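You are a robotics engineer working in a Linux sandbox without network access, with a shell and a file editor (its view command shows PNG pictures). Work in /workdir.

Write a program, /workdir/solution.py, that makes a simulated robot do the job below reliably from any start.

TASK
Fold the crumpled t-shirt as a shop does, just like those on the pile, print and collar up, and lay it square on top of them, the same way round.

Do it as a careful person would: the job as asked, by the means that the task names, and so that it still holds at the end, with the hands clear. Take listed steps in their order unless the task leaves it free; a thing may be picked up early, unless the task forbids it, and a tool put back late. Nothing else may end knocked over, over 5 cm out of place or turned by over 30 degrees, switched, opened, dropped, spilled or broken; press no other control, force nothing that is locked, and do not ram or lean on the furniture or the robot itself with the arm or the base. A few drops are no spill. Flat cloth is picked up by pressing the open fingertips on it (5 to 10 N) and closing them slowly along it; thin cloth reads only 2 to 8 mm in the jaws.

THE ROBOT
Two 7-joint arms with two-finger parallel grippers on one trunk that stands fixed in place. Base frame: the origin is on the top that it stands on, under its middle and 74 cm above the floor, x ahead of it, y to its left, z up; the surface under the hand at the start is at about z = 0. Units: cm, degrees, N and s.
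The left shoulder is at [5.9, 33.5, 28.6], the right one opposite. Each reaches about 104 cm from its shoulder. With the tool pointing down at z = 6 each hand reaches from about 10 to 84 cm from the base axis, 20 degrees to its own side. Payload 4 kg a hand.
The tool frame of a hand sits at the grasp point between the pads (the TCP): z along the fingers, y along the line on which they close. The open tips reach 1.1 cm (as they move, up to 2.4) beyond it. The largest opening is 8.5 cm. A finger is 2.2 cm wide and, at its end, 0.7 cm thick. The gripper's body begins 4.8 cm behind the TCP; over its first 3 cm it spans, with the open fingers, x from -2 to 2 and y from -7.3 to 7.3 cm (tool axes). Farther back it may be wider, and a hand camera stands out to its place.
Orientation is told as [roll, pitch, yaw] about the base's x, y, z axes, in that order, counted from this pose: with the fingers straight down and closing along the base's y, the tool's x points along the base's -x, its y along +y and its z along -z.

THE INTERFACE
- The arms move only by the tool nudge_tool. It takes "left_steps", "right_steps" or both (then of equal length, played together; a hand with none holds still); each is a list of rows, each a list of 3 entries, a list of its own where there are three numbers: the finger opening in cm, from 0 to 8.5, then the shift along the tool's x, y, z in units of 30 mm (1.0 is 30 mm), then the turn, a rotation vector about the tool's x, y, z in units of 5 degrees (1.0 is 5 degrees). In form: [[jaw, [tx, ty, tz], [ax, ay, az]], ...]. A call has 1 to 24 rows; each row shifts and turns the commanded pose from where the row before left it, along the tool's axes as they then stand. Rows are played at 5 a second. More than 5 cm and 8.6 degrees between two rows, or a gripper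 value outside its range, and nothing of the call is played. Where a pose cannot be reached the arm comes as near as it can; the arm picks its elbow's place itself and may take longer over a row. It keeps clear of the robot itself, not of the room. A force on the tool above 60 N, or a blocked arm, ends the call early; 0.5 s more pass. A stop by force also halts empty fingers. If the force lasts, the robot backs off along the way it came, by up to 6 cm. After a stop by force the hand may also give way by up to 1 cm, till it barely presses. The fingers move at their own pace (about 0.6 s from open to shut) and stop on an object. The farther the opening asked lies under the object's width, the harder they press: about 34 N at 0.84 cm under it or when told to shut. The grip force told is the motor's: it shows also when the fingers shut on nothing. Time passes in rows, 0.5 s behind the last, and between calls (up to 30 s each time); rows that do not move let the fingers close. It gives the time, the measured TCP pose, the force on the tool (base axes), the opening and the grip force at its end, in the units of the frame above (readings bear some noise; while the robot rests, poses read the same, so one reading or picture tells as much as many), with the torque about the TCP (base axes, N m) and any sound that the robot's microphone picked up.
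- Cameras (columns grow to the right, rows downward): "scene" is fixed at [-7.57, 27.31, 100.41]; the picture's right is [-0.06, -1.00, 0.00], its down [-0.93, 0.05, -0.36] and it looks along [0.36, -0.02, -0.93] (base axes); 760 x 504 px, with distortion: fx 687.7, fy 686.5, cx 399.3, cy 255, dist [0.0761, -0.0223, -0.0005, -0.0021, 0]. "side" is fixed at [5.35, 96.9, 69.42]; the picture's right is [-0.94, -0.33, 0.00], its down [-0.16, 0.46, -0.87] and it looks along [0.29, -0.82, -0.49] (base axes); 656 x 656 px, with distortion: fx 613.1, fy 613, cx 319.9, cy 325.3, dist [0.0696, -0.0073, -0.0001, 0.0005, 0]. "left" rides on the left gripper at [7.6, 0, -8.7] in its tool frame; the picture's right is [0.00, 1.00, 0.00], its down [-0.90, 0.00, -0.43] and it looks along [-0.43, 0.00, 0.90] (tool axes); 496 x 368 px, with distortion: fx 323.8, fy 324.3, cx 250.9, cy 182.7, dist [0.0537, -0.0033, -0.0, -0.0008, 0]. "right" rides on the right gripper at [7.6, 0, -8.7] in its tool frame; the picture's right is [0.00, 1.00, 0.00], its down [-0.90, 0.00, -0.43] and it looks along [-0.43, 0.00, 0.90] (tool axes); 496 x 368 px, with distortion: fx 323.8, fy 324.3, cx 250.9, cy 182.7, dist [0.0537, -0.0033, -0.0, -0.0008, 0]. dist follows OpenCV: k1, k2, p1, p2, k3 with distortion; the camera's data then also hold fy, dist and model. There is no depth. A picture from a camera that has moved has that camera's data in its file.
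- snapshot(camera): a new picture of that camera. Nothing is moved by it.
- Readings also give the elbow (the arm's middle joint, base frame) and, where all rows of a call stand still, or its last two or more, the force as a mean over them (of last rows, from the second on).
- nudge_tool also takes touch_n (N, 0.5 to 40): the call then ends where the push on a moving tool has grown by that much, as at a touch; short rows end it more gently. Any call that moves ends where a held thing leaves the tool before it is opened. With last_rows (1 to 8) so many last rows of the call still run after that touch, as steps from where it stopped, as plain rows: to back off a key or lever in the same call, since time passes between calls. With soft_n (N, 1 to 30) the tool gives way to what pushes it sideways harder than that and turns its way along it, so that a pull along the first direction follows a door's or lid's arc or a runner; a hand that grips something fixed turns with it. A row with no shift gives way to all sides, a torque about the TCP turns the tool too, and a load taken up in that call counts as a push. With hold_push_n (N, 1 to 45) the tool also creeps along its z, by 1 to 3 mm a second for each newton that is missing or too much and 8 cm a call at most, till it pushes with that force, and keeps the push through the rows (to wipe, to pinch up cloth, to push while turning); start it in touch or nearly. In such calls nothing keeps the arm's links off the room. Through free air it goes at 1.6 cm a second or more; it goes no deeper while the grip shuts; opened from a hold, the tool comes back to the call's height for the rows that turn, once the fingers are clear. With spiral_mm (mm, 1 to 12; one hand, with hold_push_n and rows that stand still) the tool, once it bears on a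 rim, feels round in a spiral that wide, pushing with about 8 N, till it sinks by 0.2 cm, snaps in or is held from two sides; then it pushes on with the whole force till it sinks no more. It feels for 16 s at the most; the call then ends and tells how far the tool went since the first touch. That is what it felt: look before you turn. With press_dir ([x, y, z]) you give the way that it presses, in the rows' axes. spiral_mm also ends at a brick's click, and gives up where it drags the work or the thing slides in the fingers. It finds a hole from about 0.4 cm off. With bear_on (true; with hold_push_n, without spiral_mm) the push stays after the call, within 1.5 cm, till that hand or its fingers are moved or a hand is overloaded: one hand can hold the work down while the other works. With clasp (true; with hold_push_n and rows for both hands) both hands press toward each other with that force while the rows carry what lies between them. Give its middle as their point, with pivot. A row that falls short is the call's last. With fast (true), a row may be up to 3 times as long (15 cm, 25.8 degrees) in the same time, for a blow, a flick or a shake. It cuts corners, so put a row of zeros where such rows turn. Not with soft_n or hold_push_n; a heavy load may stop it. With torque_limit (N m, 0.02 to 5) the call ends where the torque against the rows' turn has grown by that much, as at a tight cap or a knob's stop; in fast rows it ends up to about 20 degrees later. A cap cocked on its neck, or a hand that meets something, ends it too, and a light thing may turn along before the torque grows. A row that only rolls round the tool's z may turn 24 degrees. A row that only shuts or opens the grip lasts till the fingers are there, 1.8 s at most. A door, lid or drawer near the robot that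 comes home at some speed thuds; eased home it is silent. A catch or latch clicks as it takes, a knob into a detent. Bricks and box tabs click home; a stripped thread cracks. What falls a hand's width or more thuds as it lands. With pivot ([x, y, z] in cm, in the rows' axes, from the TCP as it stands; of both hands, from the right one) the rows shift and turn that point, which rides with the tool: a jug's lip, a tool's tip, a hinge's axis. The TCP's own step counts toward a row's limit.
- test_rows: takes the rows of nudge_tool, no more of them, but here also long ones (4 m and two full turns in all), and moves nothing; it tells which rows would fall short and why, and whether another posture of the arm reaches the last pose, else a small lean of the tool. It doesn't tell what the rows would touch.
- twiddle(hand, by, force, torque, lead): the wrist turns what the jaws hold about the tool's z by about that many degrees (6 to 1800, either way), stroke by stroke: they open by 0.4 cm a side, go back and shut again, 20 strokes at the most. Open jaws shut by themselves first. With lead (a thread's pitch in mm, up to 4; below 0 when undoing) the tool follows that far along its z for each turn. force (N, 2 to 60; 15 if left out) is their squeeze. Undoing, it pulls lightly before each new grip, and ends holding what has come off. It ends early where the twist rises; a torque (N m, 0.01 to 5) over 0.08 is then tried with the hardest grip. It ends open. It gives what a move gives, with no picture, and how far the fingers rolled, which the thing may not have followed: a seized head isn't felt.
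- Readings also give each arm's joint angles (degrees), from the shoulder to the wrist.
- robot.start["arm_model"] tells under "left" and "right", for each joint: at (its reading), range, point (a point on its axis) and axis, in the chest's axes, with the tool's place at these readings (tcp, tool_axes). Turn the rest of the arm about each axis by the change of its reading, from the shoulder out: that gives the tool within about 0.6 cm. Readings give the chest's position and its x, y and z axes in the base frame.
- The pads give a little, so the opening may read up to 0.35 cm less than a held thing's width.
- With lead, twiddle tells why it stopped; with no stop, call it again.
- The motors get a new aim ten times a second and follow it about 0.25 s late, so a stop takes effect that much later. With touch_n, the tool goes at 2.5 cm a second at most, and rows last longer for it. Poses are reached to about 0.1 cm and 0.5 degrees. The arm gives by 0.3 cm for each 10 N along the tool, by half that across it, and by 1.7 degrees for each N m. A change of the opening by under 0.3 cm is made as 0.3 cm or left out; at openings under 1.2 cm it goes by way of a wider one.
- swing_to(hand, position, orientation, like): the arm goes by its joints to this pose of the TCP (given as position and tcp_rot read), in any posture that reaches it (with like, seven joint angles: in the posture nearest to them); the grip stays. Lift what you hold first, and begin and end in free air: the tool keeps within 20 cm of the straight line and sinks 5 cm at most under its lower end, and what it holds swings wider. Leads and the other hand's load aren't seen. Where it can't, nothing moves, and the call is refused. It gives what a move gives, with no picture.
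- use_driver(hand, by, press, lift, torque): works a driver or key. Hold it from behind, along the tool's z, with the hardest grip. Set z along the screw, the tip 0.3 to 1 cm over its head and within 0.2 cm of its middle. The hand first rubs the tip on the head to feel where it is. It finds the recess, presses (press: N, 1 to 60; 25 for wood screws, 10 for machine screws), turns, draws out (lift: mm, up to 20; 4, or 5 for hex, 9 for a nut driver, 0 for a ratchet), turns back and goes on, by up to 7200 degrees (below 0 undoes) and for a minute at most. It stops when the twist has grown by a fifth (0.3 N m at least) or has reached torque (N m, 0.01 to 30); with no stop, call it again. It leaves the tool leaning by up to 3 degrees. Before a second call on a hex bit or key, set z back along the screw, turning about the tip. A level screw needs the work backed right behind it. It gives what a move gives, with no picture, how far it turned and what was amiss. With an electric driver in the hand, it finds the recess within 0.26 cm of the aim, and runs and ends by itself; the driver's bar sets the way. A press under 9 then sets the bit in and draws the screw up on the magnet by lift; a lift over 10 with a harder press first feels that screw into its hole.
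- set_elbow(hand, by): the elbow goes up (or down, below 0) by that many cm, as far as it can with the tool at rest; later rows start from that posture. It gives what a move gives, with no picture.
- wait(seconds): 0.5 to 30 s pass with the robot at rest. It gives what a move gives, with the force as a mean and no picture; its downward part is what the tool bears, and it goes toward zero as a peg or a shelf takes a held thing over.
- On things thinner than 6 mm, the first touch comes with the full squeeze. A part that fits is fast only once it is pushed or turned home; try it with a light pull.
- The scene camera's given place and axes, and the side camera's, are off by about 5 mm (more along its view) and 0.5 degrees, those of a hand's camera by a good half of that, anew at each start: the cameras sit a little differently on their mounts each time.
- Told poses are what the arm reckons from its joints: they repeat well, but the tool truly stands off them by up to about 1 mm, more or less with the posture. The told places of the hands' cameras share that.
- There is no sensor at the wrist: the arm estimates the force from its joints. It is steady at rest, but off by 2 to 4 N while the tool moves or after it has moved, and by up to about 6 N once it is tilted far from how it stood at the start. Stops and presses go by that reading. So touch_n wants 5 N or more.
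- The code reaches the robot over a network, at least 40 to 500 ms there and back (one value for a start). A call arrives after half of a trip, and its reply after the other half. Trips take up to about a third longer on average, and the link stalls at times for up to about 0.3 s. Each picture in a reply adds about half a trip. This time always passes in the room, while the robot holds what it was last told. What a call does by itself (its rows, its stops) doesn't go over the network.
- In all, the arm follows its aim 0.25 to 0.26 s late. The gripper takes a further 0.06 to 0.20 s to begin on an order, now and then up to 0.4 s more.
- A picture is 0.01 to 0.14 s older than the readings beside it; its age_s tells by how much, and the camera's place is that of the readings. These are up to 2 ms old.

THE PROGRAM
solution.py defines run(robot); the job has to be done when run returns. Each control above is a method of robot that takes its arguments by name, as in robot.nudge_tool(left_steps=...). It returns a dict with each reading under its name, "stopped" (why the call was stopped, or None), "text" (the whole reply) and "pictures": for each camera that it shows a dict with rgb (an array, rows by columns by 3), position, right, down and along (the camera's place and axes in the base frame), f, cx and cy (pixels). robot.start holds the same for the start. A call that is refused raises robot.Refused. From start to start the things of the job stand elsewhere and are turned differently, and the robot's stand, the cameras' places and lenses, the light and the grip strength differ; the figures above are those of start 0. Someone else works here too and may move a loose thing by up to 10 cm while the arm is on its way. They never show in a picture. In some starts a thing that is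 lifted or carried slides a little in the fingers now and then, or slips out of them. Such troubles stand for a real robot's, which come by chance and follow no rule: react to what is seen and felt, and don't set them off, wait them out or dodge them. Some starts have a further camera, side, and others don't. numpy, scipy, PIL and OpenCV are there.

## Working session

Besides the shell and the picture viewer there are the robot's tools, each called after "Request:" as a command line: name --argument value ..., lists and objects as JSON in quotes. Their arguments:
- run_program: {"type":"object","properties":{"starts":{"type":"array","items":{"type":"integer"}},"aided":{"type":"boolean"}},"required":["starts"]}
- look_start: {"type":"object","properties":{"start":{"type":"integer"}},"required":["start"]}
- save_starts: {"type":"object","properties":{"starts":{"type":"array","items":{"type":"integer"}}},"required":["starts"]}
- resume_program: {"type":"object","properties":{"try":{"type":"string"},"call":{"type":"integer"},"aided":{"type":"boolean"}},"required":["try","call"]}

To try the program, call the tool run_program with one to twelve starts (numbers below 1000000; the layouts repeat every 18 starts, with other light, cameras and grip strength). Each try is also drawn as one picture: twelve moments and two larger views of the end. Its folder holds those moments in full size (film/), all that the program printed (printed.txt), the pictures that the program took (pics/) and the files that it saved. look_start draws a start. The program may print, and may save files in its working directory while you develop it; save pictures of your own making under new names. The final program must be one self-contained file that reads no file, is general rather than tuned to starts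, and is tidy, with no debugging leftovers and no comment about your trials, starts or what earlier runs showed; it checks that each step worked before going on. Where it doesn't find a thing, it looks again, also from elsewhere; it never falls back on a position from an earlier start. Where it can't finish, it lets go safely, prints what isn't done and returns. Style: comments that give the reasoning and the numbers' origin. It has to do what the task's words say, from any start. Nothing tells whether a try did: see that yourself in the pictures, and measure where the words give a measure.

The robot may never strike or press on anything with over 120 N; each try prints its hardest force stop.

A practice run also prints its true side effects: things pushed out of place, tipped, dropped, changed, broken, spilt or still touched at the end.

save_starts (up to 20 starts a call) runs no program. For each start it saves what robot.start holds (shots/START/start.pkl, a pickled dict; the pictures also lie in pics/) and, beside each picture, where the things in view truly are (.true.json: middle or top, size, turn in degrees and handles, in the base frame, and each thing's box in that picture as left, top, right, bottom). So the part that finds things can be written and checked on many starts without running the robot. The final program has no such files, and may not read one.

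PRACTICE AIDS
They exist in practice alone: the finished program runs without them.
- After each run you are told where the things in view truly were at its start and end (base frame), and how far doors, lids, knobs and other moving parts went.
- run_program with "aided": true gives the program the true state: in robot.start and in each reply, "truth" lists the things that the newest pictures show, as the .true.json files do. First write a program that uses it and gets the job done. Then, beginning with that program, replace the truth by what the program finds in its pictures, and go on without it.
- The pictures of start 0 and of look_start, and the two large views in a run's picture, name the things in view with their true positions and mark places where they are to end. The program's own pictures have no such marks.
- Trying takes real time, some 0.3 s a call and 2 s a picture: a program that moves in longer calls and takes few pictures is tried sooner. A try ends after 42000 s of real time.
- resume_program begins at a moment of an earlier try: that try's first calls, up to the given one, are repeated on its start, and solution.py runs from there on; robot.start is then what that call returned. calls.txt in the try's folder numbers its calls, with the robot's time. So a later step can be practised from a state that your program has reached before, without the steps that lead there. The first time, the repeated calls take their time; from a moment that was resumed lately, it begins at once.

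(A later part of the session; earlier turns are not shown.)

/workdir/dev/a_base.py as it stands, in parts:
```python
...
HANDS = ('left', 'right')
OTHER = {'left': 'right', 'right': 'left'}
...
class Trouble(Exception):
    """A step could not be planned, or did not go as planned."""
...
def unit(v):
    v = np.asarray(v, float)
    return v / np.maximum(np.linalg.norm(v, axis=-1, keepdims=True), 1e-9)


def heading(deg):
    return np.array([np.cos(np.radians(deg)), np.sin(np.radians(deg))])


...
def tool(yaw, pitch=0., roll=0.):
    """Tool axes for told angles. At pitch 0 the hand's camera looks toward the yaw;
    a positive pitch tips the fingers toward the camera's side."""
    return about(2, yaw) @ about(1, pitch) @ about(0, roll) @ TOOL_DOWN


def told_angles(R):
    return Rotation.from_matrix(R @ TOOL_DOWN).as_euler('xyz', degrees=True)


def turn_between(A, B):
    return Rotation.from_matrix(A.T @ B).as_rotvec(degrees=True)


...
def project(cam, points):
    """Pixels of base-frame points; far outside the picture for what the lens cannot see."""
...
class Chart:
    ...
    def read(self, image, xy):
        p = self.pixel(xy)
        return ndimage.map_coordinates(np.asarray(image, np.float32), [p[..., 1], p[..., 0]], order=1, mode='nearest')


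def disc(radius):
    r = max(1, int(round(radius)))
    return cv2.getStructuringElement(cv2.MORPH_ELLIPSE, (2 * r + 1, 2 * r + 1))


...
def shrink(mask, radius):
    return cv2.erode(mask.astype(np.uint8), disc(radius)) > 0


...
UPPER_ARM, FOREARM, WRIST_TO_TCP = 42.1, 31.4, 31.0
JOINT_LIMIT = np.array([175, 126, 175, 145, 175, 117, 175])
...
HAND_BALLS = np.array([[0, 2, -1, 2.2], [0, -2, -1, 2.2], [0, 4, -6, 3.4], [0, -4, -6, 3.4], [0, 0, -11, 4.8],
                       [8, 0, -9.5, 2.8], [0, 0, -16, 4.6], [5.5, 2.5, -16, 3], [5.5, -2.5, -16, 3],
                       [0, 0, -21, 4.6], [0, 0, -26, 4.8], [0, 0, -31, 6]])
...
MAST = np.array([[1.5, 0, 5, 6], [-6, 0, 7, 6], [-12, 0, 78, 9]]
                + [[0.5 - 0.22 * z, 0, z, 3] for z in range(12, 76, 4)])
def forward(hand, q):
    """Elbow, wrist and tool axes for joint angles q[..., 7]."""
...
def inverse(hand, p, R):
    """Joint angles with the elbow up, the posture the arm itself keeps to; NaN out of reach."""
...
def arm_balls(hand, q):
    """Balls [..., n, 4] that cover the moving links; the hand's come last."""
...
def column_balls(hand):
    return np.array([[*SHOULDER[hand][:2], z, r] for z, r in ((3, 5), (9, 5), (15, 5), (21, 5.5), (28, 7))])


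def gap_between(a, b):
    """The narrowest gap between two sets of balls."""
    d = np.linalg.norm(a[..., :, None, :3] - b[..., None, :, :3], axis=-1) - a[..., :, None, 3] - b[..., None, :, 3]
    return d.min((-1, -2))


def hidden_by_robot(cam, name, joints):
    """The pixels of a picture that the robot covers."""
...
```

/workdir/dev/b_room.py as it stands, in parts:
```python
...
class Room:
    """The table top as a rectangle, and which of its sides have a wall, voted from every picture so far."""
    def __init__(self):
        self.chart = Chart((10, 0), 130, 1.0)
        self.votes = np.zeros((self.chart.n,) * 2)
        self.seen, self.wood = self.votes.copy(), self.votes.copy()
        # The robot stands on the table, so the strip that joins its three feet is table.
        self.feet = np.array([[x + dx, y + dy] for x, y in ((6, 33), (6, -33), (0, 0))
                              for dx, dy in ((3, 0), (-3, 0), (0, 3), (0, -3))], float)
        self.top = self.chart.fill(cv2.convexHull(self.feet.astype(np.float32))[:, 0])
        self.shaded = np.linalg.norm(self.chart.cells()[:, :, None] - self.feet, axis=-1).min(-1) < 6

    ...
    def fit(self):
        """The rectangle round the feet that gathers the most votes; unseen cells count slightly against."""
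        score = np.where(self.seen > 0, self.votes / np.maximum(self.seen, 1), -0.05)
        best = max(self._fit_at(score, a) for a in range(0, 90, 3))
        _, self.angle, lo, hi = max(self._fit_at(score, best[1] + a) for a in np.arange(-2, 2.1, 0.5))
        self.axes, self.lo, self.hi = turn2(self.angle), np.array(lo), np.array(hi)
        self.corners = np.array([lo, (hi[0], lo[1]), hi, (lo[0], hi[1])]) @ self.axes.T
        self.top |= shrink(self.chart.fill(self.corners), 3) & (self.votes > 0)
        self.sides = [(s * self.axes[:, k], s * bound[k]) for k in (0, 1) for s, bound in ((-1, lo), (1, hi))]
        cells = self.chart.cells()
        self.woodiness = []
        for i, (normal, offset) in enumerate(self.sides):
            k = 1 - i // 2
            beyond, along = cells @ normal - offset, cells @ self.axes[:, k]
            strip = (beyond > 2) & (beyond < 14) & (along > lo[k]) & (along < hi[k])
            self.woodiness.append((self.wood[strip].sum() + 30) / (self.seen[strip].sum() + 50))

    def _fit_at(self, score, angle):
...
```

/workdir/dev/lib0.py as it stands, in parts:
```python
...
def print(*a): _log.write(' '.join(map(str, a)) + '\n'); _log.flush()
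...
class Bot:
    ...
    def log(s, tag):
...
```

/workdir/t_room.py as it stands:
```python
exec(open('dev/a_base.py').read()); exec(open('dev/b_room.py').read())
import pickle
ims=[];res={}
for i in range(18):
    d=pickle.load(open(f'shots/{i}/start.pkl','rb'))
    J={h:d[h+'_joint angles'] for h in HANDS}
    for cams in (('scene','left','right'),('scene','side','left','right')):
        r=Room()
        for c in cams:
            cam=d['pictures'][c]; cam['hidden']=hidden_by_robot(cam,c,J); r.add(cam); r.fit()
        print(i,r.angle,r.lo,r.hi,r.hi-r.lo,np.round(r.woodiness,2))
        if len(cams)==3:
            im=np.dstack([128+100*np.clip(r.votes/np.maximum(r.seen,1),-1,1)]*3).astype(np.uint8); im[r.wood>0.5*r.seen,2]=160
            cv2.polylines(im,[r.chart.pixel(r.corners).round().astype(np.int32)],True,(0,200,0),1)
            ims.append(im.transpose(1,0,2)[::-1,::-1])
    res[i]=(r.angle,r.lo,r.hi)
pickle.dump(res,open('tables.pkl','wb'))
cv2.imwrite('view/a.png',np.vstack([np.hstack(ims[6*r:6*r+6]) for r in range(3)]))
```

View /workdir/view/a.png

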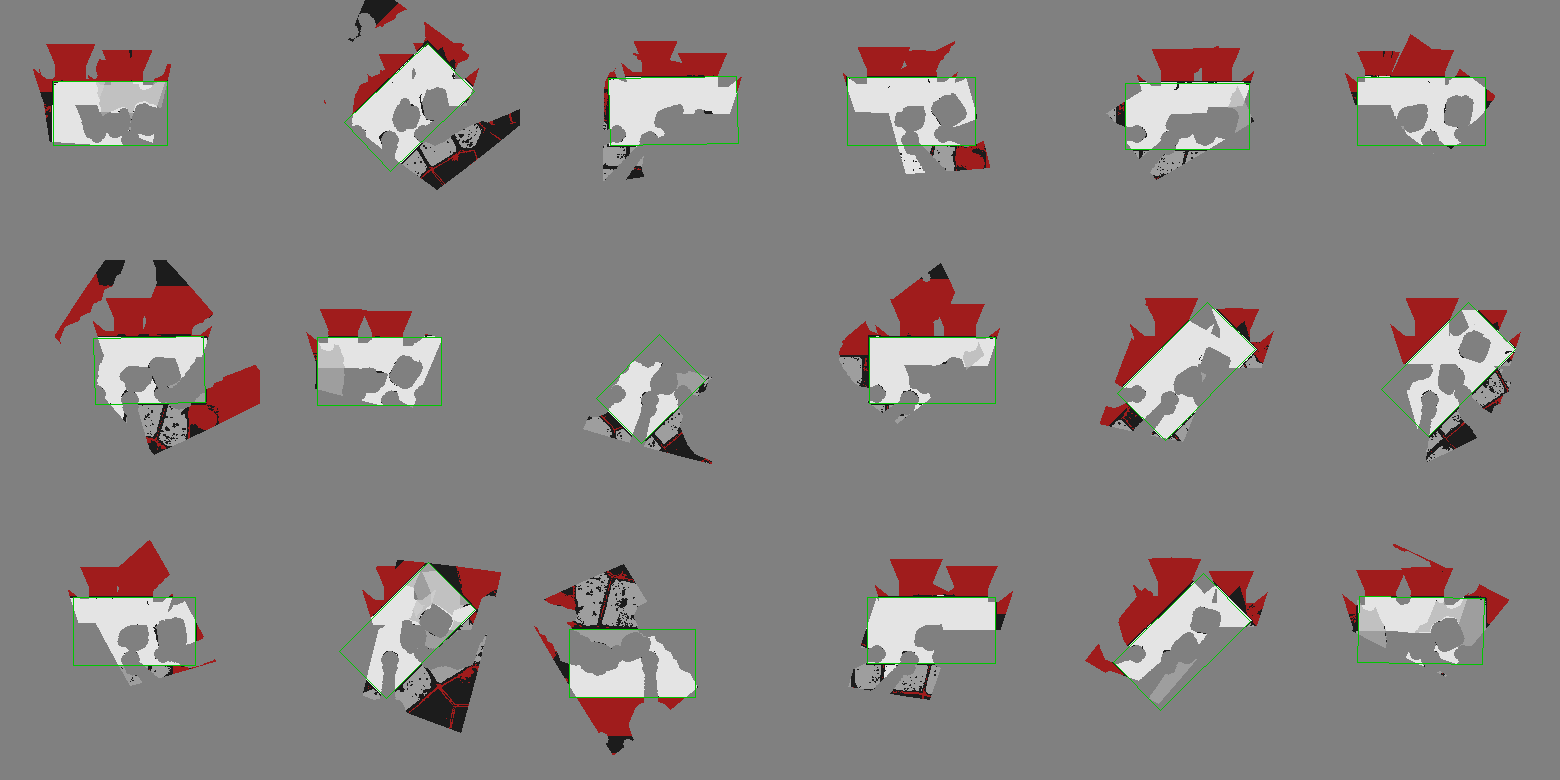

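```bash
cd /workdir; cat > t_wall.py <<'EOF'
exec(open('dev/a_base.py').read())
import pickle
# table frame: origin at the far right corner; (x edge, y right end) per start
E={0:(59.2,-51.5),2:(63.7,-88),3:(64.2,-66.8),4:(58.5,-83.3),5:(64.2,-56),6:(65,-76),9:(64.5,-88),12:(64,-66),15:(64.5,-86.5),17:(64,-56)}
ys=np.arange(150,-30,-.25); zs=np.arange(90,-5,-.25)
def view(i,c,dx):
    d=pickle.load(open(f'shots/{i}/start.pkl','rb')); cam=d['pictures'][c]; J={h:d[h+'_joint angles'] for h in HANDS}
    Y,Z=np.meshgrid(ys+E[i][1],zs); uv=project(cam,np.dstack([0*Y+E[i][0]+dx,Y,Z])).astype(np.float32)
    im=cam['rgb'].copy(); im[hidden_by_robot(cam,c,J)]=0
    return cv2.remap(im,uv[...,0],uv[...,1],1)
L=[(4,'side'),(5,'side'),(6,'side'),(0,'side'),(6,'scene'),(3,'side'),(12,'side'),(15,'side'),(9,'side'),(2,'side'),(17,'side')]
def hp(im):
    g=im.mean(2).astype(np.float32); m=shrink(g>0,6); g=np.log(g+5); return (cv2.GaussianBlur(g,(0,0),1.5)-cv2.GaussianBlur(g,(0,0),5))*m
for dx in range(-6,16,2):
    V=[hp(view(i,c,dx)) for i,c in L]; S=sum(V)**2-sum(v*v for v in V)
    print(dx,'low',round(S[(zs>3)&(zs<28)].sum()),'high',round(S[zs>38].sum()))
ims=[view(i,c,5)[:,:,::-1].copy() for i,c in L[:4]]
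for im in ims:
    for z in range(0,90,10): cv2.putText(im,str(z),(0,(90-z)*4),0,.4,(0,0,255)); cv2.line(im,(0,(90-z)*4),(720,(90-z)*4),(0,0,255))
    for y in range(0,150,20): cv2.putText(im,str(y),((150-y)*4,12),0,.4,(0,255,255))
cv2.imwrite('view/a.png',np.vstack([np.hstack(ims[:2]),np.hstack(ims[2:])]))
EOF
python3 t_wall.py
```

```text
-6 low 186 high 597
-4 low 888 high 313
-2 low 440 high 260
0 low 449 high 532
2 low 352 high 576
4 low 1290 high 618
6 low 932 high 465
8 low 63 high 330
10 low 21 high 353
12 low 367 high 262
14 low 266 high 118
```

View /workdir/view/a.png

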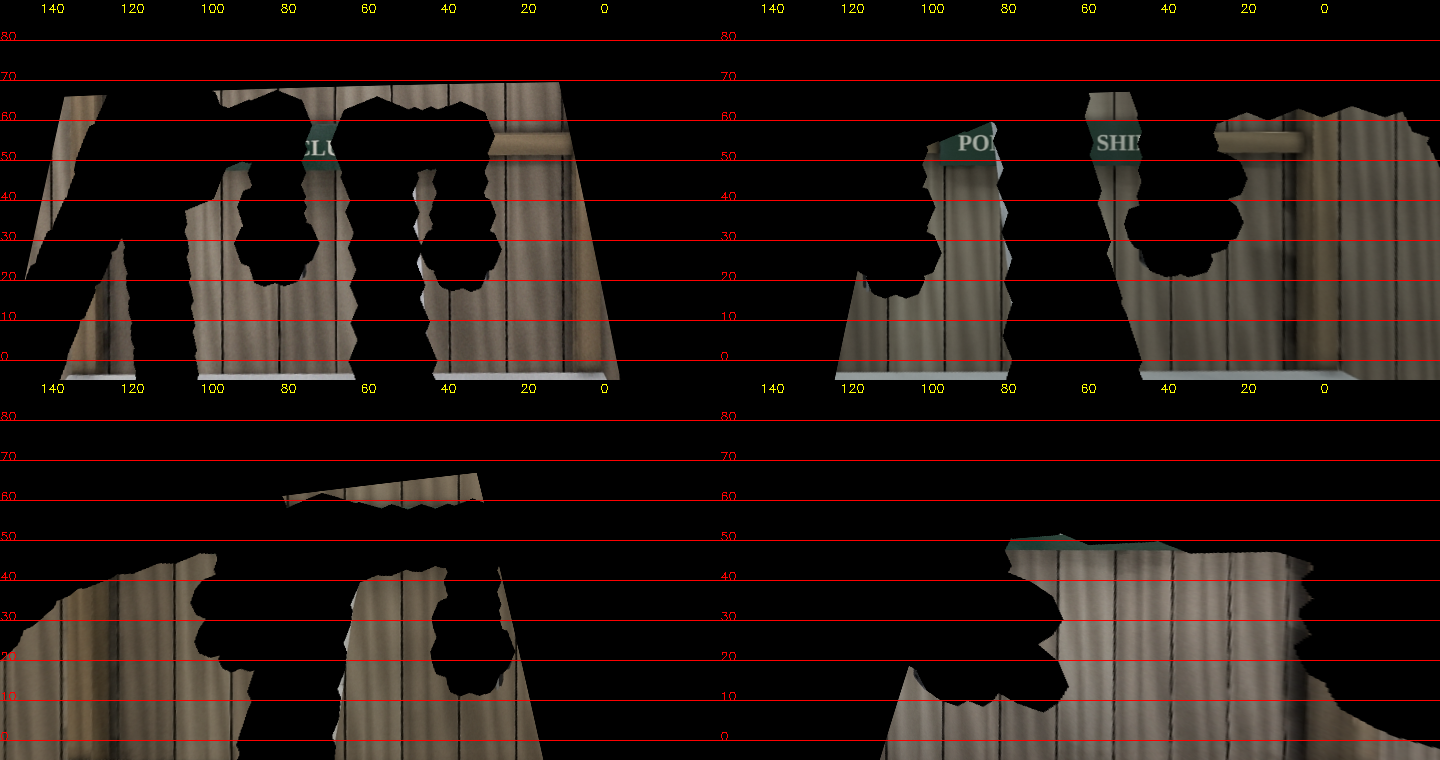

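```bash
cd /workdir; python3 - <<'EOF'
s=open('dev/b_room.py').read()
s=s.replace("""        self.woodiness = []
        for i, (normal, offset) in enumerate(self.sides):
            k = 1 - i // 2
            beyond, along = cells @ normal - offset, cells @ self.axes[:, k]
            strip = (beyond > 2) & (beyond < 14) & (along > lo[k]) & (along < hi[k])
            self.woodiness.append((self.wood[strip].sum() + 30) / (self.seen[strip].sum() + 50))
""","""        wood = []
        for i, (normal, offset) in enumerate(self.sides):
            k = 1 - i // 2
            beyond, along = cells @ normal - offset, cells @ self.axes[:, k]
            strip = (beyond > 2) & (beyond < 14) & (along > lo[k]) & (along < hi[k])
            wood.append((self.wood[strip].sum() + 30) / (self.seen[strip].sum() + 50))
        # The table is pushed up to the wall with its woodiest long side; a sign on that wall is flush with the
        # edge. Any other side that may have a wall beyond it gets 15 cm of air.
        k = int(np.argmin(self.hi - self.lo))
        self.back = 2 * k + int(wood[2 * k + 1] > wood[2 * k])
        self.walls = [(normal, offset + (1 if i == self.back else 15)) for i, (normal, offset) in enumerate(self.sides)
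                      if i == self.back or (wood[i] > 0.45 and i // 2 != k)]
""")
s=s.replace("""        self.shaded =""","""        self.pile = None
        self.shaded =""")
s+='''
    def clearance(self, balls):
        """How far balls [..., n, 4] keep from the walls, the table and the pile."""
        xy, z, r = balls[..., :2], balls[..., 2], balls[..., 3]
        gap = z - r + 1
        for normal, offset in self.walls:
            gap = np.minimum(gap, offset - xy @ normal - r)
        if self.pile:
            outside = np.maximum(abs(self.pile.local(xy)) - self.pile.size / 2, 0)
            gap = np.minimum(gap, np.sqrt((outside ** 2).sum(-1) + np.maximum(z - self.pile.top, 0) ** 2) - r + 1)
        return gap.min(-1)

    def elbow_room(self, xy):
        """How far points on the table lie from the robot's feet, the pile and the wall; and from the open edges."""
        blocked = np.minimum(self.sides[self.back][1] + 1 - xy @ self.sides[self.back][0], 99)
        for x, y, r in ((6, 33, 5), (6, -33, 5), (0, 0, 5.5)):
            blocked = np.minimum(blocked, np.linalg.norm(xy - (x, y), axis=-1) - r)
        if self.pile:
            outside = abs(self.pile.local(xy)) - self.pile.size / 2 - 0.7
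            blocked = np.minimum(blocked, np.linalg.norm(np.maximum(outside, 0), axis=-1) + np.minimum(outside.max(-1), 0))
        # The fitted rectangle is about 1 cm shy of each true edge, whose blur votes against it.
        return blocked, np.min([offset + 1 - xy @ normal for normal, offset in self.sides], 0)
'''
open('dev/b_room.py','w').write(s)
EOF
cat > dev/c_plan.py <<'EOF'


# ---------------------------------------------------------------- planning the arms

TIP = 2.3  # the nearly shut fingertips reach this far beyond the TCP; paths are told for that point
SELF_GAP = 1.5  # kept between the robot's own parts, beyond the balls that cover them
LEAN_STEP = 8
LEANS = np.array([(x, y) for x in range(-48, 49, LEAN_STEP) for y in range(-48, 49, LEAN_STEP)
                  if np.hypot(x, y) < 51], float)
LEAN_CHANGE = np.linalg.norm(LEANS[:, None] - LEANS, axis=-1)
FIXED_PARTS = {h: np.vstack([MAST, column_balls(OTHER[h])]) for h in HANDS}


def leaned(yaw, lean):
    """Tool axes at this yaw, with the hand's body leaning from upright by the level vector `lean` (degrees)."""
    lean = np.asarray(lean, float)
    axis = np.stack([-lean[..., 1], lean[..., 0], 0 * lean[..., 0]], -1)
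    tilt = Rotation.from_rotvec(axis.reshape(-1, 3), degrees=True).as_matrix().reshape(lean.shape[:-1] + (3, 3))
    return tilt @ tool(yaw)


def joints_for(hand, tip, R):
    return inverse(hand, tip - TIP * R[..., 2], R)


def slack(room, hand, q, other=None):
    """The least room (cm) that postures q leave to anything; 4 degrees to a joint's end count as 1 cm."""
    lost = np.isnan(q).any(-1)
    q = np.nan_to_num(q)
    balls = arm_balls(hand, q)
    gaps = [room.clearance(balls), gap_between(balls, FIXED_PARTS[hand]) - SELF_GAP,
            gap_between(balls[..., -len(HAND_BALLS):, :], column_balls(hand)) - SELF_GAP,
            (JOINT_LIMIT - (8, 5, 0, 3, 70, 5, 14) - abs(q)).min(-1) / 4,
            (q[..., 3] - 22) / 4, (q[..., 5] - 14) / 4]  # a straight elbow or wrist is singular
    if other is not None:
        gaps.append(gap_between(balls, other) - SELF_GAP)
    return np.where(lost, -20, np.min(gaps, 0))


class Track:
    """One hand's way: fingertip points, the tool's yaw at each, and the lean that the planner adds."""

    def __init__(self, hand, tips, yaws, lean=(0, 0)):
        self.hand, self.tips = hand, np.asarray(tips, float)
        self.yaws = np.broadcast_to(np.asarray(yaws, float), len(self.tips))
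        self.leans = np.tile(np.asarray(lean, float), (len(self.tips), 1))

    def axes(self):
        return leaned(self.yaws, self.leans)

    def joints(self):
        return joints_for(self.hand, self.tips, self.axes())

    def balls(self):
        return arm_balls(self.hand, np.nan_to_num(self.joints()))

    def poses(self):
        return [(tip - TIP * R[:, 2], R) for tip, R in zip(self.tips, self.axes())]

    def choose_leans(self, room, other):
        """Lean as little as reach and clearance allow: a shortest path over a grid of leans."""
        R = leaned(self.yaws[:, None], np.broadcast_to(LEANS, (len(self.tips),) + LEANS.shape))
        room_left = slack(room, self.hand, joints_for(self.hand, self.tips[:, None], R), other[:, None])
        cost = (LEANS ** 2).sum(-1) / 900 + 3 * np.maximum(1.2 - room_left, 0) ** 2 + 30 * (room_left < 0)
        change = np.where(LEAN_CHANGE < 2.3 * LEAN_STEP, (LEAN_CHANGE / 14) ** 2, 1e4)
        total, back = (np.linalg.norm(LEANS - self.leans[0], axis=-1) / 5) ** 2, []
        for row in cost[1:]:
            ways = total[:, None] + change
            back.append(ways.argmin(0))
            total = ways.min(0) + row
        nodes = [int(total.argmin())]
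        for step in back[:0:-1]:
            nodes.append(step[nodes[-1]])
        self.leans[1:] = LEANS[nodes[::-1]]


def settle_leans(room, tracks, idle=None):
    """Give the tracks (equally long, played together) their leans; returns the least slack on the way."""
    count = len(tracks[0].tips)

    def others(track):
        return next((t.balls() for t in tracks if t is not track), None) if len(tracks) > 1 \
            else np.broadcast_to(idle, (count,) + idle.shape)

    def worst():
        # A jump of a wrist joint means that it would have to turn through its end.
        return min(-20 if abs(np.diff(t.joints(), axis=0)).max() > 100 else
                   slack(room, t.hand, t.joints(), others(t)).min() for t in tracks)

    for t in tracks:
        t.choose_leans(room, others(t)[:, -len(HAND_BALLS):-len(HAND_BALLS) + 4] if len(tracks) > 1 else others(t))
    for t in tracks * 2 if len(tracks) > 1 else []:
        if worst() > 1:
            break
        t.choose_leans(room, others(t))
    return worst()


def route(room, hand, start, goal, other):
    """Joint waypoints from start to goal, clear of everything and above the cloth; None if there are none."""
    ends = np.array([start, goal], float)
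    least = min(0.5, slack(room, hand, ends, other).min() - 0.3)
    floor = min(11, (arm_balls(hand, ends)[..., 2] - arm_balls(hand, ends)[..., 3]).min() - 1)

    def free(a, b):
        q = np.linspace(a, b, 3 + int(abs(b - a)[:4].max() / 4 + abs(b - a)[4:].max() / 15))
        balls = arm_balls(hand, q)
        return slack(room, hand, q, other).min() >= least and (balls[..., 2] - balls[..., 3]).min() >= floor

    if free(*ends):
        return [ends[1]]
    # Detours: the arm drawn in or raised, at the bearing of either end or between them.
    shapes = [(-12, 100, 92), (-25, 125, 80), (-8, 78, 108), (10, 95, 75), (-30, 100, 108), (5, 125, 50)]
    bearings = [e[0] + e[2] * np.cos(np.radians(e[1])) for e in ends]
    vias = [[np.array([b, s[0], 0, s[1], 0, s[2], w]) for s in shapes for w in ends[:, 6]]
            for b in (bearings[0], np.mean(bearings), bearings[1])]
    ways = [[v] for v in sum(vias, [])] + [[a, b] for a, b in zip(vias[0], vias[2])]
    for way in sorted(ways, key=lambda w: abs(np.diff([ends[0], *w, ends[1]], axis=0)).sum()):
        stops = [ends[0], *way, ends[1]]
        if all(free(a, b) for a, b in zip(stops, stops[1:])):
            return stops[1:]
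    return None


def parking(room, hand, away_from):
    """The drawn-in posture that keeps the arm farthest from these balls."""
    q = np.array([[b, lean, 0, bend, 0, 180 - lean - bend, 0] for b in range(-160, 161, 10)
                  for lean, bend in ((-10, 100), (-20, 122))], float)
    apart = gap_between(arm_balls(hand, q)[:, 5:], away_from)
    score = np.minimum(apart, 28) - 10 * np.maximum(1.5 - slack(room, hand, q), 0) - abs(q[:, 0]) / 40
    return q[score.argmax()]
EOF
cat > dev/d_arms.py <<'EOF'


# ---------------------------------------------------------------- moving the arms

class Arms:
    """The robot's calls in base-frame terms."""

    def __init__(self, robot, room):
        self.robot, self.room, self.state = robot, room, robot.start
        self.jaw = {h: 8.5 for h in HANDS}

    def pose(self, hand):
        roll, pitch, yaw = self.state[hand + '_tcp_rot']
        return np.array(self.state[hand + '_position'], float), tool(yaw, pitch, roll)

    def tip(self, hand):
        p, R = self.pose(hand)
        return p + TIP * R[:, 2]

    def joints(self, hand):
        return np.array(self.state[hand + '_joint angles'], float)

    def balls(self, hand):
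        return arm_balls(hand, self.joints(hand))

    def gap(self, hand):
        return self.state[hand + '_finger_gap']

    def mark(self, name, cam):
        return dict(cam, hidden=hidden_by_robot(cam, name, {h: self.joints(h) for h in HANDS}))

    def picture(self, name):
        return self.mark(name, self.robot.snapshot(camera=name)['pictures'][name])

    def _send(self, rows, **options):
        self.state = self.robot.nudge_tool(**{h + '_steps': r for h, r in rows.items()}, **options)

    def play(self, paths, stride=4.8, **options):
        """Run the hands through lists of poses, cut into rows; True if they arrived."""
        here = {h: self.pose(h) for h in paths}
        rows = {h: [] for h in paths}
        most = 24 if options.get('fast') else 8
        for goals in zip(*paths.values()):
            legs = {h: (p - here[h][0], turn_between(here[h][1], R)) for h, (p, R) in zip(paths, goals)}
            n = max(1 + int(max(np.linalg.norm(d) / stride, np.linalg.norm(w) / most)) for d, w in legs.values())
            for (h, (d, w)), goal in zip(legs.items(), goals):
                for i in range(n):
                    R = here[h][1] @ Rotation.from_rotvec(w * i / n, degrees=True).as_matrix()
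                    rows[h].append([float(self.jaw[h]), (R.T @ d / n / 3).tolist(), (w / n / 5).tolist()])
                here[h] = goal
        count = len(next(iter(rows.values())))
        for part in np.array_split(np.arange(count), 1 + (count - 1) // 24):
            self._send({h: [r[i] for i in part] for h, r in rows.items()}, **options)
            if self.state['stopped'] or 'as far as the arm can' in self.state['text']:
                break
        return all(np.linalg.norm(self.pose(h)[0] - here[h][0]) < 1.5 for h in paths)

    def must_play(self, paths, **options):
        if not self.play(paths, **options):
            raise Trouble('an arm did not get along its way: %s' % (self.state['stopped'] or 'out of reach'))

    def work_jaws(self, openings, **options):
        self._send({h: [[float(w), [0, 0, 0], [0, 0, 0]] for w in ws] for h, ws in openings.items()}, **options)
        self.jaw.update({h: ws[-1] for h, ws in openings.items()})

    def _swing(self, hand, goal):
        """By the joints, in pieces whose bow stays well within the 20 cm that swing_to allows."""
        start = self.joints(hand)
        pieces = 1 + int(abs(goal - start)[0] * 0.011)
        for q in np.linspace(start, goal, pieces + 1)[1:]:
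            _, wrist, R = forward(hand, q)
            p = wrist + WRIST_TO_TCP * R[:, 2]
            try:
                self.state = self.robot.swing_to(hand=hand, position=p.tolist(), orientation=told_angles(R).tolist(),
                                                 like=q.tolist())
            except self.robot.Refused:
                _, wrists, axes = forward(hand, np.linspace(self.joints(hand), q, 12)[1:])
                self.play({hand: list(zip(wrists + WRIST_TO_TCP * axes[..., 2], axes))})
            if np.linalg.norm(self.pose(hand)[0] - p) > 2:
                raise Trouble('the %s arm did not get to where it was sent' % hand)

    def find_ways(self, goals):
        """Moves [(hand, waypoints)] that bring the arms to these postures, one making way if need be."""
        orders = [[(h, goals[h]) for h in order] for order in itertools.permutations(goals)]
        for h in HANDS:
            passing = np.vstack([arm_balls(OTHER[h], q) for q in
                                 np.linspace(self.joints(OTHER[h]), goals.get(OTHER[h], self.joints(OTHER[h])), 4)])
            orders.append([(h, parking(self.room, h, passing))] + [(k, goals[k]) for k in (OTHER[h], h) if k in goals])
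        for order in orders:
            now, moves = {h: self.joints(h) for h in HANDS}, []
            for hand, goal in order:
                way = route(self.room, hand, now[hand], goal, arm_balls(OTHER[hand], now[OTHER[hand]]))
                if way is None or slack(self.room, hand, goal, arm_balls(OTHER[hand], now[OTHER[hand]])) < -0.5:
                    break
                moves.append((hand, way))
                now[hand] = goal
            else:
                return moves
        return None

    def travel(self, goals):
        moves = self.find_ways(goals)
        if moves is None:
            raise Trouble('no free way for the arms')
        for hand, way in moves:
            for q in way:
                if abs(q - self.joints(hand)).max() > 3:
                    self._swing(hand, q)
EOF
sed -i 's/np.round(r.woodiness,2)/r.back,len(r.walls)/' t_room.py; python3 t_room.py | awk '{printf "%s:%s,%s ", $1,$(NF-1),$NF}'
```

```text
0:1,3 0:1,2 1:1,3 1:1,2 2:1,3 2:1,3 3:1,3 3:1,3 4:1,2 4:1,2 5:1,3 5:1,3 6:1,3 6:1,3 7:1,3 7:1,3 8:1,2 8:1,2 9:1,2 9:1,3 10:1,2 10:1,2 11:1,3 11:1,2 12:1,3 12:1,3 13:1,2 13:1,2 14:0,2 14:0,1 15:1,2 15:1,2 16:1,3 16:1,2 17:1,3 17:1,3 
```

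```bash
cd /workdir; cat > dev/e_eyes.py <<'EOF'


# ---------------------------------------------------------------- looking

def balanced(rgb):
    """The picture with the table, its largest bright and colourless part, made a neutral 180."""
    px = rgb[::4, ::4].reshape(-1, 3).astype(np.float32)
    plain = px[np.ptp(px, axis=1) < 0.27 * px.max(1)]
    if len(plain) < 300:
        return rgb.astype(np.float32)
    light = plain.sum(1)
    return rgb * (180 / np.maximum(np.median(plain[light >= np.median(light)], 0), 1)).astype(np.float32)


def in_view(lens, eye, R, points, balls):
    """Which points a hand's camera at `eye` would see past its open fingers and the robot's links."""
    h, w = lens['rgb'].shape[:2]
    u, v = project(dict(lens, position=eye, right=R[:, 1], down=R @ (-.902, 0, -.431), along=R @ (-.431, 0, .902)),
                   points).T
    framed = (u > 6) & (u < w - 6) & (v > 6) & (v < h - 6) & ((v < 0.59 * h) | (abs(u - w / 2) < 0.19 * w))
    rays, centres = points - eye, balls[:, :3] - eye
    t = np.clip(rays @ centres.T / (rays ** 2).sum(1)[:, None], 0, 1)
    return framed & (np.linalg.norm(t[..., None] * rays[:, None] - centres, axis=-1) > balls[:, 3] + 1).all(1)


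def look_at(arms, points, heights=(50, 57, 64), avoid=()):
    """A hand's picture of these points from as nearly above as may be, and away from the places in `avoid`."""
    room, centre = arms.room, (points.min(0) + points.max(0)) / 2
    eyes = np.array([centre + (x, y, z) for x in range(-24, 25, 8) for y in range(-24, 25, 8) for z in heights])
    eyes, yaws = np.repeat(eyes, 12, 0), np.tile(np.arange(0, 360, 30), len(eyes))
    off = eyes - centre
    slant = np.degrees(np.arctan2(np.hypot(*off[:, :2].T), off[:, 2]))
    # Aimed 7 degrees past the middle of the picture, whose lower corners the fingers cover.
    R = leaned(0, unit(off[:, :2]) * slant[:, None]) @ TOOL_DOWN @ tool(yaws, LENS_PITCH + 7)
    cost = (slant / 20) ** 2 + off[:, 2] / 40
    for place in avoid:
        cost += np.maximum(18 - np.linalg.norm((eyes - place)[:, :2], axis=1), 0)
    sight = np.array([[*(centre + (0, 0, z)), np.ptp(points[:, :2], axis=0).max() / 2.5] for z in (0, 25, 50)])
    options = []
    for hand in HANDS:
        other, lens = OTHER[hand], arms.robot.start['pictures'][hand]
        q = inverse(hand, eyes - R @ LENS, R)
        for rest, effort in ((arms.joints(other), 0), (parking(room, other, np.vstack([sight, column_balls(hand)])), .3)):
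            beside = arm_balls(other, rest)
            able = np.flatnonzero(slack(room, hand, q, beside) > 1)
            for i in able[np.argsort(cost[able])[:150]]:
                balls = np.vstack([beside, MAST, *map(column_balls, HANDS), arm_balls(hand, q[i])[:-len(HAND_BALLS)]])
                missed = 1 - in_view(lens, eyes[i], R[i], points, balls).mean()
                way = abs(q[i] - arms.joints(hand)).max() / 400
                options.append((20 * missed + cost[i] + effort + way, hand, {other: rest, hand: q[i]}))
    for _, hand, goals in sorted(options, key=lambda o: o[0])[:25]:
        if arms.find_ways(goals) is not None:
            arms.travel(goals)
            cam = arms.picture(hand)
            room.add(cam)
            return cam
    raise Trouble('no place to look from')


def patch(centre, radius, z=0.):
    """Points that fill a level disc."""
    return np.array([at(centre + radius * r * heading(a), z) for r in (0.5, 1) for a in range(0, 360, 20)])
EOF
sed -i "s/return dict(cam, hidden=hidden_by_robot/return dict(cam, rgb=balanced(cam['rgb']), hidden=hidden_by_robot/" dev/d_arms.py
cat > dev/harness.py <<'EOF'


# ======== development harness (not part of the final program)
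import time as _time, pickle as _pickle, traceback as _tb, sys as _sys, builtins as _bi
_log = open('log.txt', 'w'); _t0 = _time.time(); _count = [0]
def print(*a):
    _log.write(' '.join(map(str, a)) + '\n'); _log.flush()
class _Spy:
    def __init__(s, r): s._r = r; s.start = r.start; s.Refused = r.Refused; s.truth = r.start.get('truth')
    def __getattr__(s, name):
        def call(**kw):
            _count[0] += 1
            try: l = getattr(s._r, name)(**kw)
            except s.Refused as e:
                _count[0] -= 1; print('   REFUSED', name, str(e)[:300]); raise
            if l.get('truth'): s.truth = l['truth']
            opts = {k: (len(v) if k.endswith('steps') else np.round(v).tolist() if k == 'like' else v) for k, v in kw.items() if k not in ('position', 'orientation')}
            print(f"   #{_count[0]} {name} {opts} t={l.get('t')} real={_time.time()-_t0:.0f} {l.get('stopped') or ''}")
            if 't' in l:
                for x in l['text'].splitlines():
                    if not x.startswith(('t:', 'left_', 'right_', 'chest')) and 'allow a turn' not in x: print('      !!', x)
                for h in HANDS:
                    if h + '_steps' in kw or kw.get('hand') == h:
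                        print('       ', h, l[h + '_position'], l[h + '_tcp_rot'], 'F', l[h + '_force'], 'gap', l[h + '_finger_gap'], l[h + '_finger_force'], 'q', np.round(l[h + '_joint angles']).astype(int).tolist())
                for t in l.get('truth') or []:
                    if 'neck' in t and name == 'nudge_tool': print('        truth', t['own_corners'], t['neck'], t['lies_open'], t['top_z'])
            return l
        return call
_picture = Arms.picture
def _saving_picture(self, name):
    cam = _picture(self, name)
    _pickle.dump(dict(cam, rgb=cam['rgb'].clip(0, 255).astype(np.uint8), hidden=np.packbits(cam['hidden']), truth=self.robot.truth, name=name), open('cam%03d.pkl' % _count[0], 'wb'))
    return cam
Arms.picture = _saving_picture
_run = run
def run(robot):
    try: _run(_Spy(robot))
    except Exception:
        print(_tb.format_exc()); _bi.print(_tb.format_exc()[-400:])
EOF
cat > dev/x1.py <<'EOF'
def run(robot):
    room = Room(); arms = Arms(robot, room)
    for name in ('scene', 'side', 'left', 'right') * 1:
        if name in robot.start['pictures']:
            room.add(arms.mark(name, robot.start['pictures'][name])); room.fit()
    print(room.angle, room.lo, room.hi)
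    heap = [t for t in robot.truth if 'neck' in t][0]['centre']
    look_at(arms, patch(np.array(heap[:2]), 25)); room.fit(); print(room.angle, room.lo, room.hi)
    pile = ([t['centre'] for t in robot.truth if 'folded' in t['name']] + [[2, 52]])[0]
    cam = look_at(arms, patch(np.array(pile[:2]), 16, 6), heights=(35, 42)); room.fit(); print(room.angle, room.lo, room.hi)
    cam = look_at(arms, patch(np.array(pile[:2]), 16, 6), heights=(35, 42), avoid=[cam['position']]); room.fit(); print(room.angle, room.lo, room.hi)
EOF
cat > build.sh <<'EOF'
#!/bin/bash
cd /workdir; cat dev/[a-h]_*.py "$@" dev/harness.py > solution.py; python3 -c "import ast;ast.parse(open('solution.py').read())"
EOF
chmod +x build.sh; rm dev/e[1-4].py; ./build.sh dev/x1.py
cat > fake.py <<'EOF'
"""kinematic stand-in for quick offline checks of the planning code"""
import pickle,json,numpy as np,glob,sys,os
class Fake:
    class Refused(Exception): pass
    def __init__(s,i,G):
        s.G=G; s.start=pickle.load(open(f'/workdir/shots/{i}/start.pkl','rb')); s.st=dict(s.start)
        T={}
        for f in sorted(glob.glob(f'/workdir/shots/{i}/pics/*.true.json')):
            for t in json.load(open(f))['things']: T[tuple(t['centre'])]=t
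        s.start['truth']=list(T.values()); s.st['text']=''
    def _set(s,h,p,R,q):
        s.st=dict(s.st); s.st[h+'_position']=np.round(p,2).tolist(); s.st[h+'_tcp_rot']=s.G['told_angles'](R).round(1).tolist(); s.st[h+'_joint angles']=list(q)
    def swing_to(s,hand,position,orientation,like):
        s._set(hand,position,s.G['tool'](orientation[2],orientation[1],orientation[0]),like); return s.st
    def nudge_tool(s,**kw):
        G=s.G
        for h in('left','right'):
            if h+'_steps' in kw:
                r=s.st[h+'_tcp_rot']; p=np.array(s.st[h+'_position']); R=G['tool'](r[2],r[1],r[0])
                for j,t,a in kw[h+'_steps']:
                    p=p+R@np.array(t)*3; R=R@G['Rotation'].from_rotvec(np.array(a)*5,degrees=True).as_matrix()
                s._set(h,p,R,G['inverse'](h,p,R)); s.st[h+'_finger_gap']=max(j,.4)
        return s.st
    def wait(s,seconds): return s.st
    def snapshot(s,camera):
        cam=dict(s.start['pictures'][camera]); cam['rgb']=cam['rgb']*0+1
        if camera in('left','right'):
            r=s.st[camera+'_tcp_rot']; R=s.G['tool'](r[2],r[1],r[0]); cam.update(position=s.st[camera+'_position']+R@s.G['LENS'],right=R[:,1],down=R@(-.902,0,-.431),along=R@(-.431,0,.902))
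        return {'pictures':{camera:cam}}
if __name__=='__main__':
    os.makedirs('/tmp/fk',exist_ok=True); os.chdir('/tmp/fk')
    for i in map(int,sys.argv[1:]):
        G={}; exec(open('/workdir/solution.py').read(),G); G['run'](Fake(i,G)); print('==',i); os.system("grep -v '^        ' log.txt | cut -c1-150")
EOF
python3 fake.py 8 14
```

```text
45.0 [-25. -90.] [42. 36.]
   #1 swing_to {'hand': 'right', 'like': [43.0, -12.0, 0.0, 100.0, 0.0, 92.0, -145.0]} t=0.0 real=1 
   #2 swing_to {'hand': 'right', 'like': [43.0, -18.0, 0.0, 96.0, -20.0, 93.0, 75.0]} t=0.0 real=1 
   #3 snapshot {'camera': 'right'} t=None real=1 
45.0 [-25. -90.] [42. 36.]
   #4 swing_to {'hand': 'right', 'like': [-13.0, 20.0, 0.0, 80.0, -24.0, 103.0, 133.0]} t=0.0 real=2 
   #5 snapshot {'camera': 'right'} t=None real=2 
45.0 [-25. -90.] [42. 36.]
   #6 swing_to {'hand': 'left', 'like': [42.0, 39.0, 0.0, 45.0, -30.0, 99.0, 139.0]} t=0.0 real=2 
   #7 snapshot {'camera': 'left'} t=None real=2 
44.5 [-25. -90.] [43. 36.]
0.0 [-37. -42.] [30. 81.]
   #1 swing_to {'hand': 'left', 'like': [66.0, -15.0, 0.0, 92.0, 15.0, 95.0, -63.0]} t=0.0 real=1 
   #2 snapshot {'camera': 'left'} t=None real=1 
0.0 [-37. -42.] [30. 81.]
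   #3 swing_to {'hand': 'left', 'like': [6.0, -12.0, 0.0, 103.0, 20.0, 96.0, -96.0]} t=0.0 real=2 
   #4 swing_to {'hand': 'left', 'like': [-53.0, -9.0, 0.0, 113.0, 26.0, 97.0, -129.0]} t=0.0 real=2 
   #5 snapshot {'camera': 'left'} t=None real=2 
0.0 [-37. -42.] [30. 81.]
   #6 swing_to {'hand': 'left', 'like': [-85.0, 14.0, 0.0, 85.0, 21.0, 102.0, -88.0]} t=0.0 real=2 
   #7 snapshot {'camera': 'left'} t=None real=2 
0.0 [-37. -42.] [30. 81.]
== 8
== 14
```

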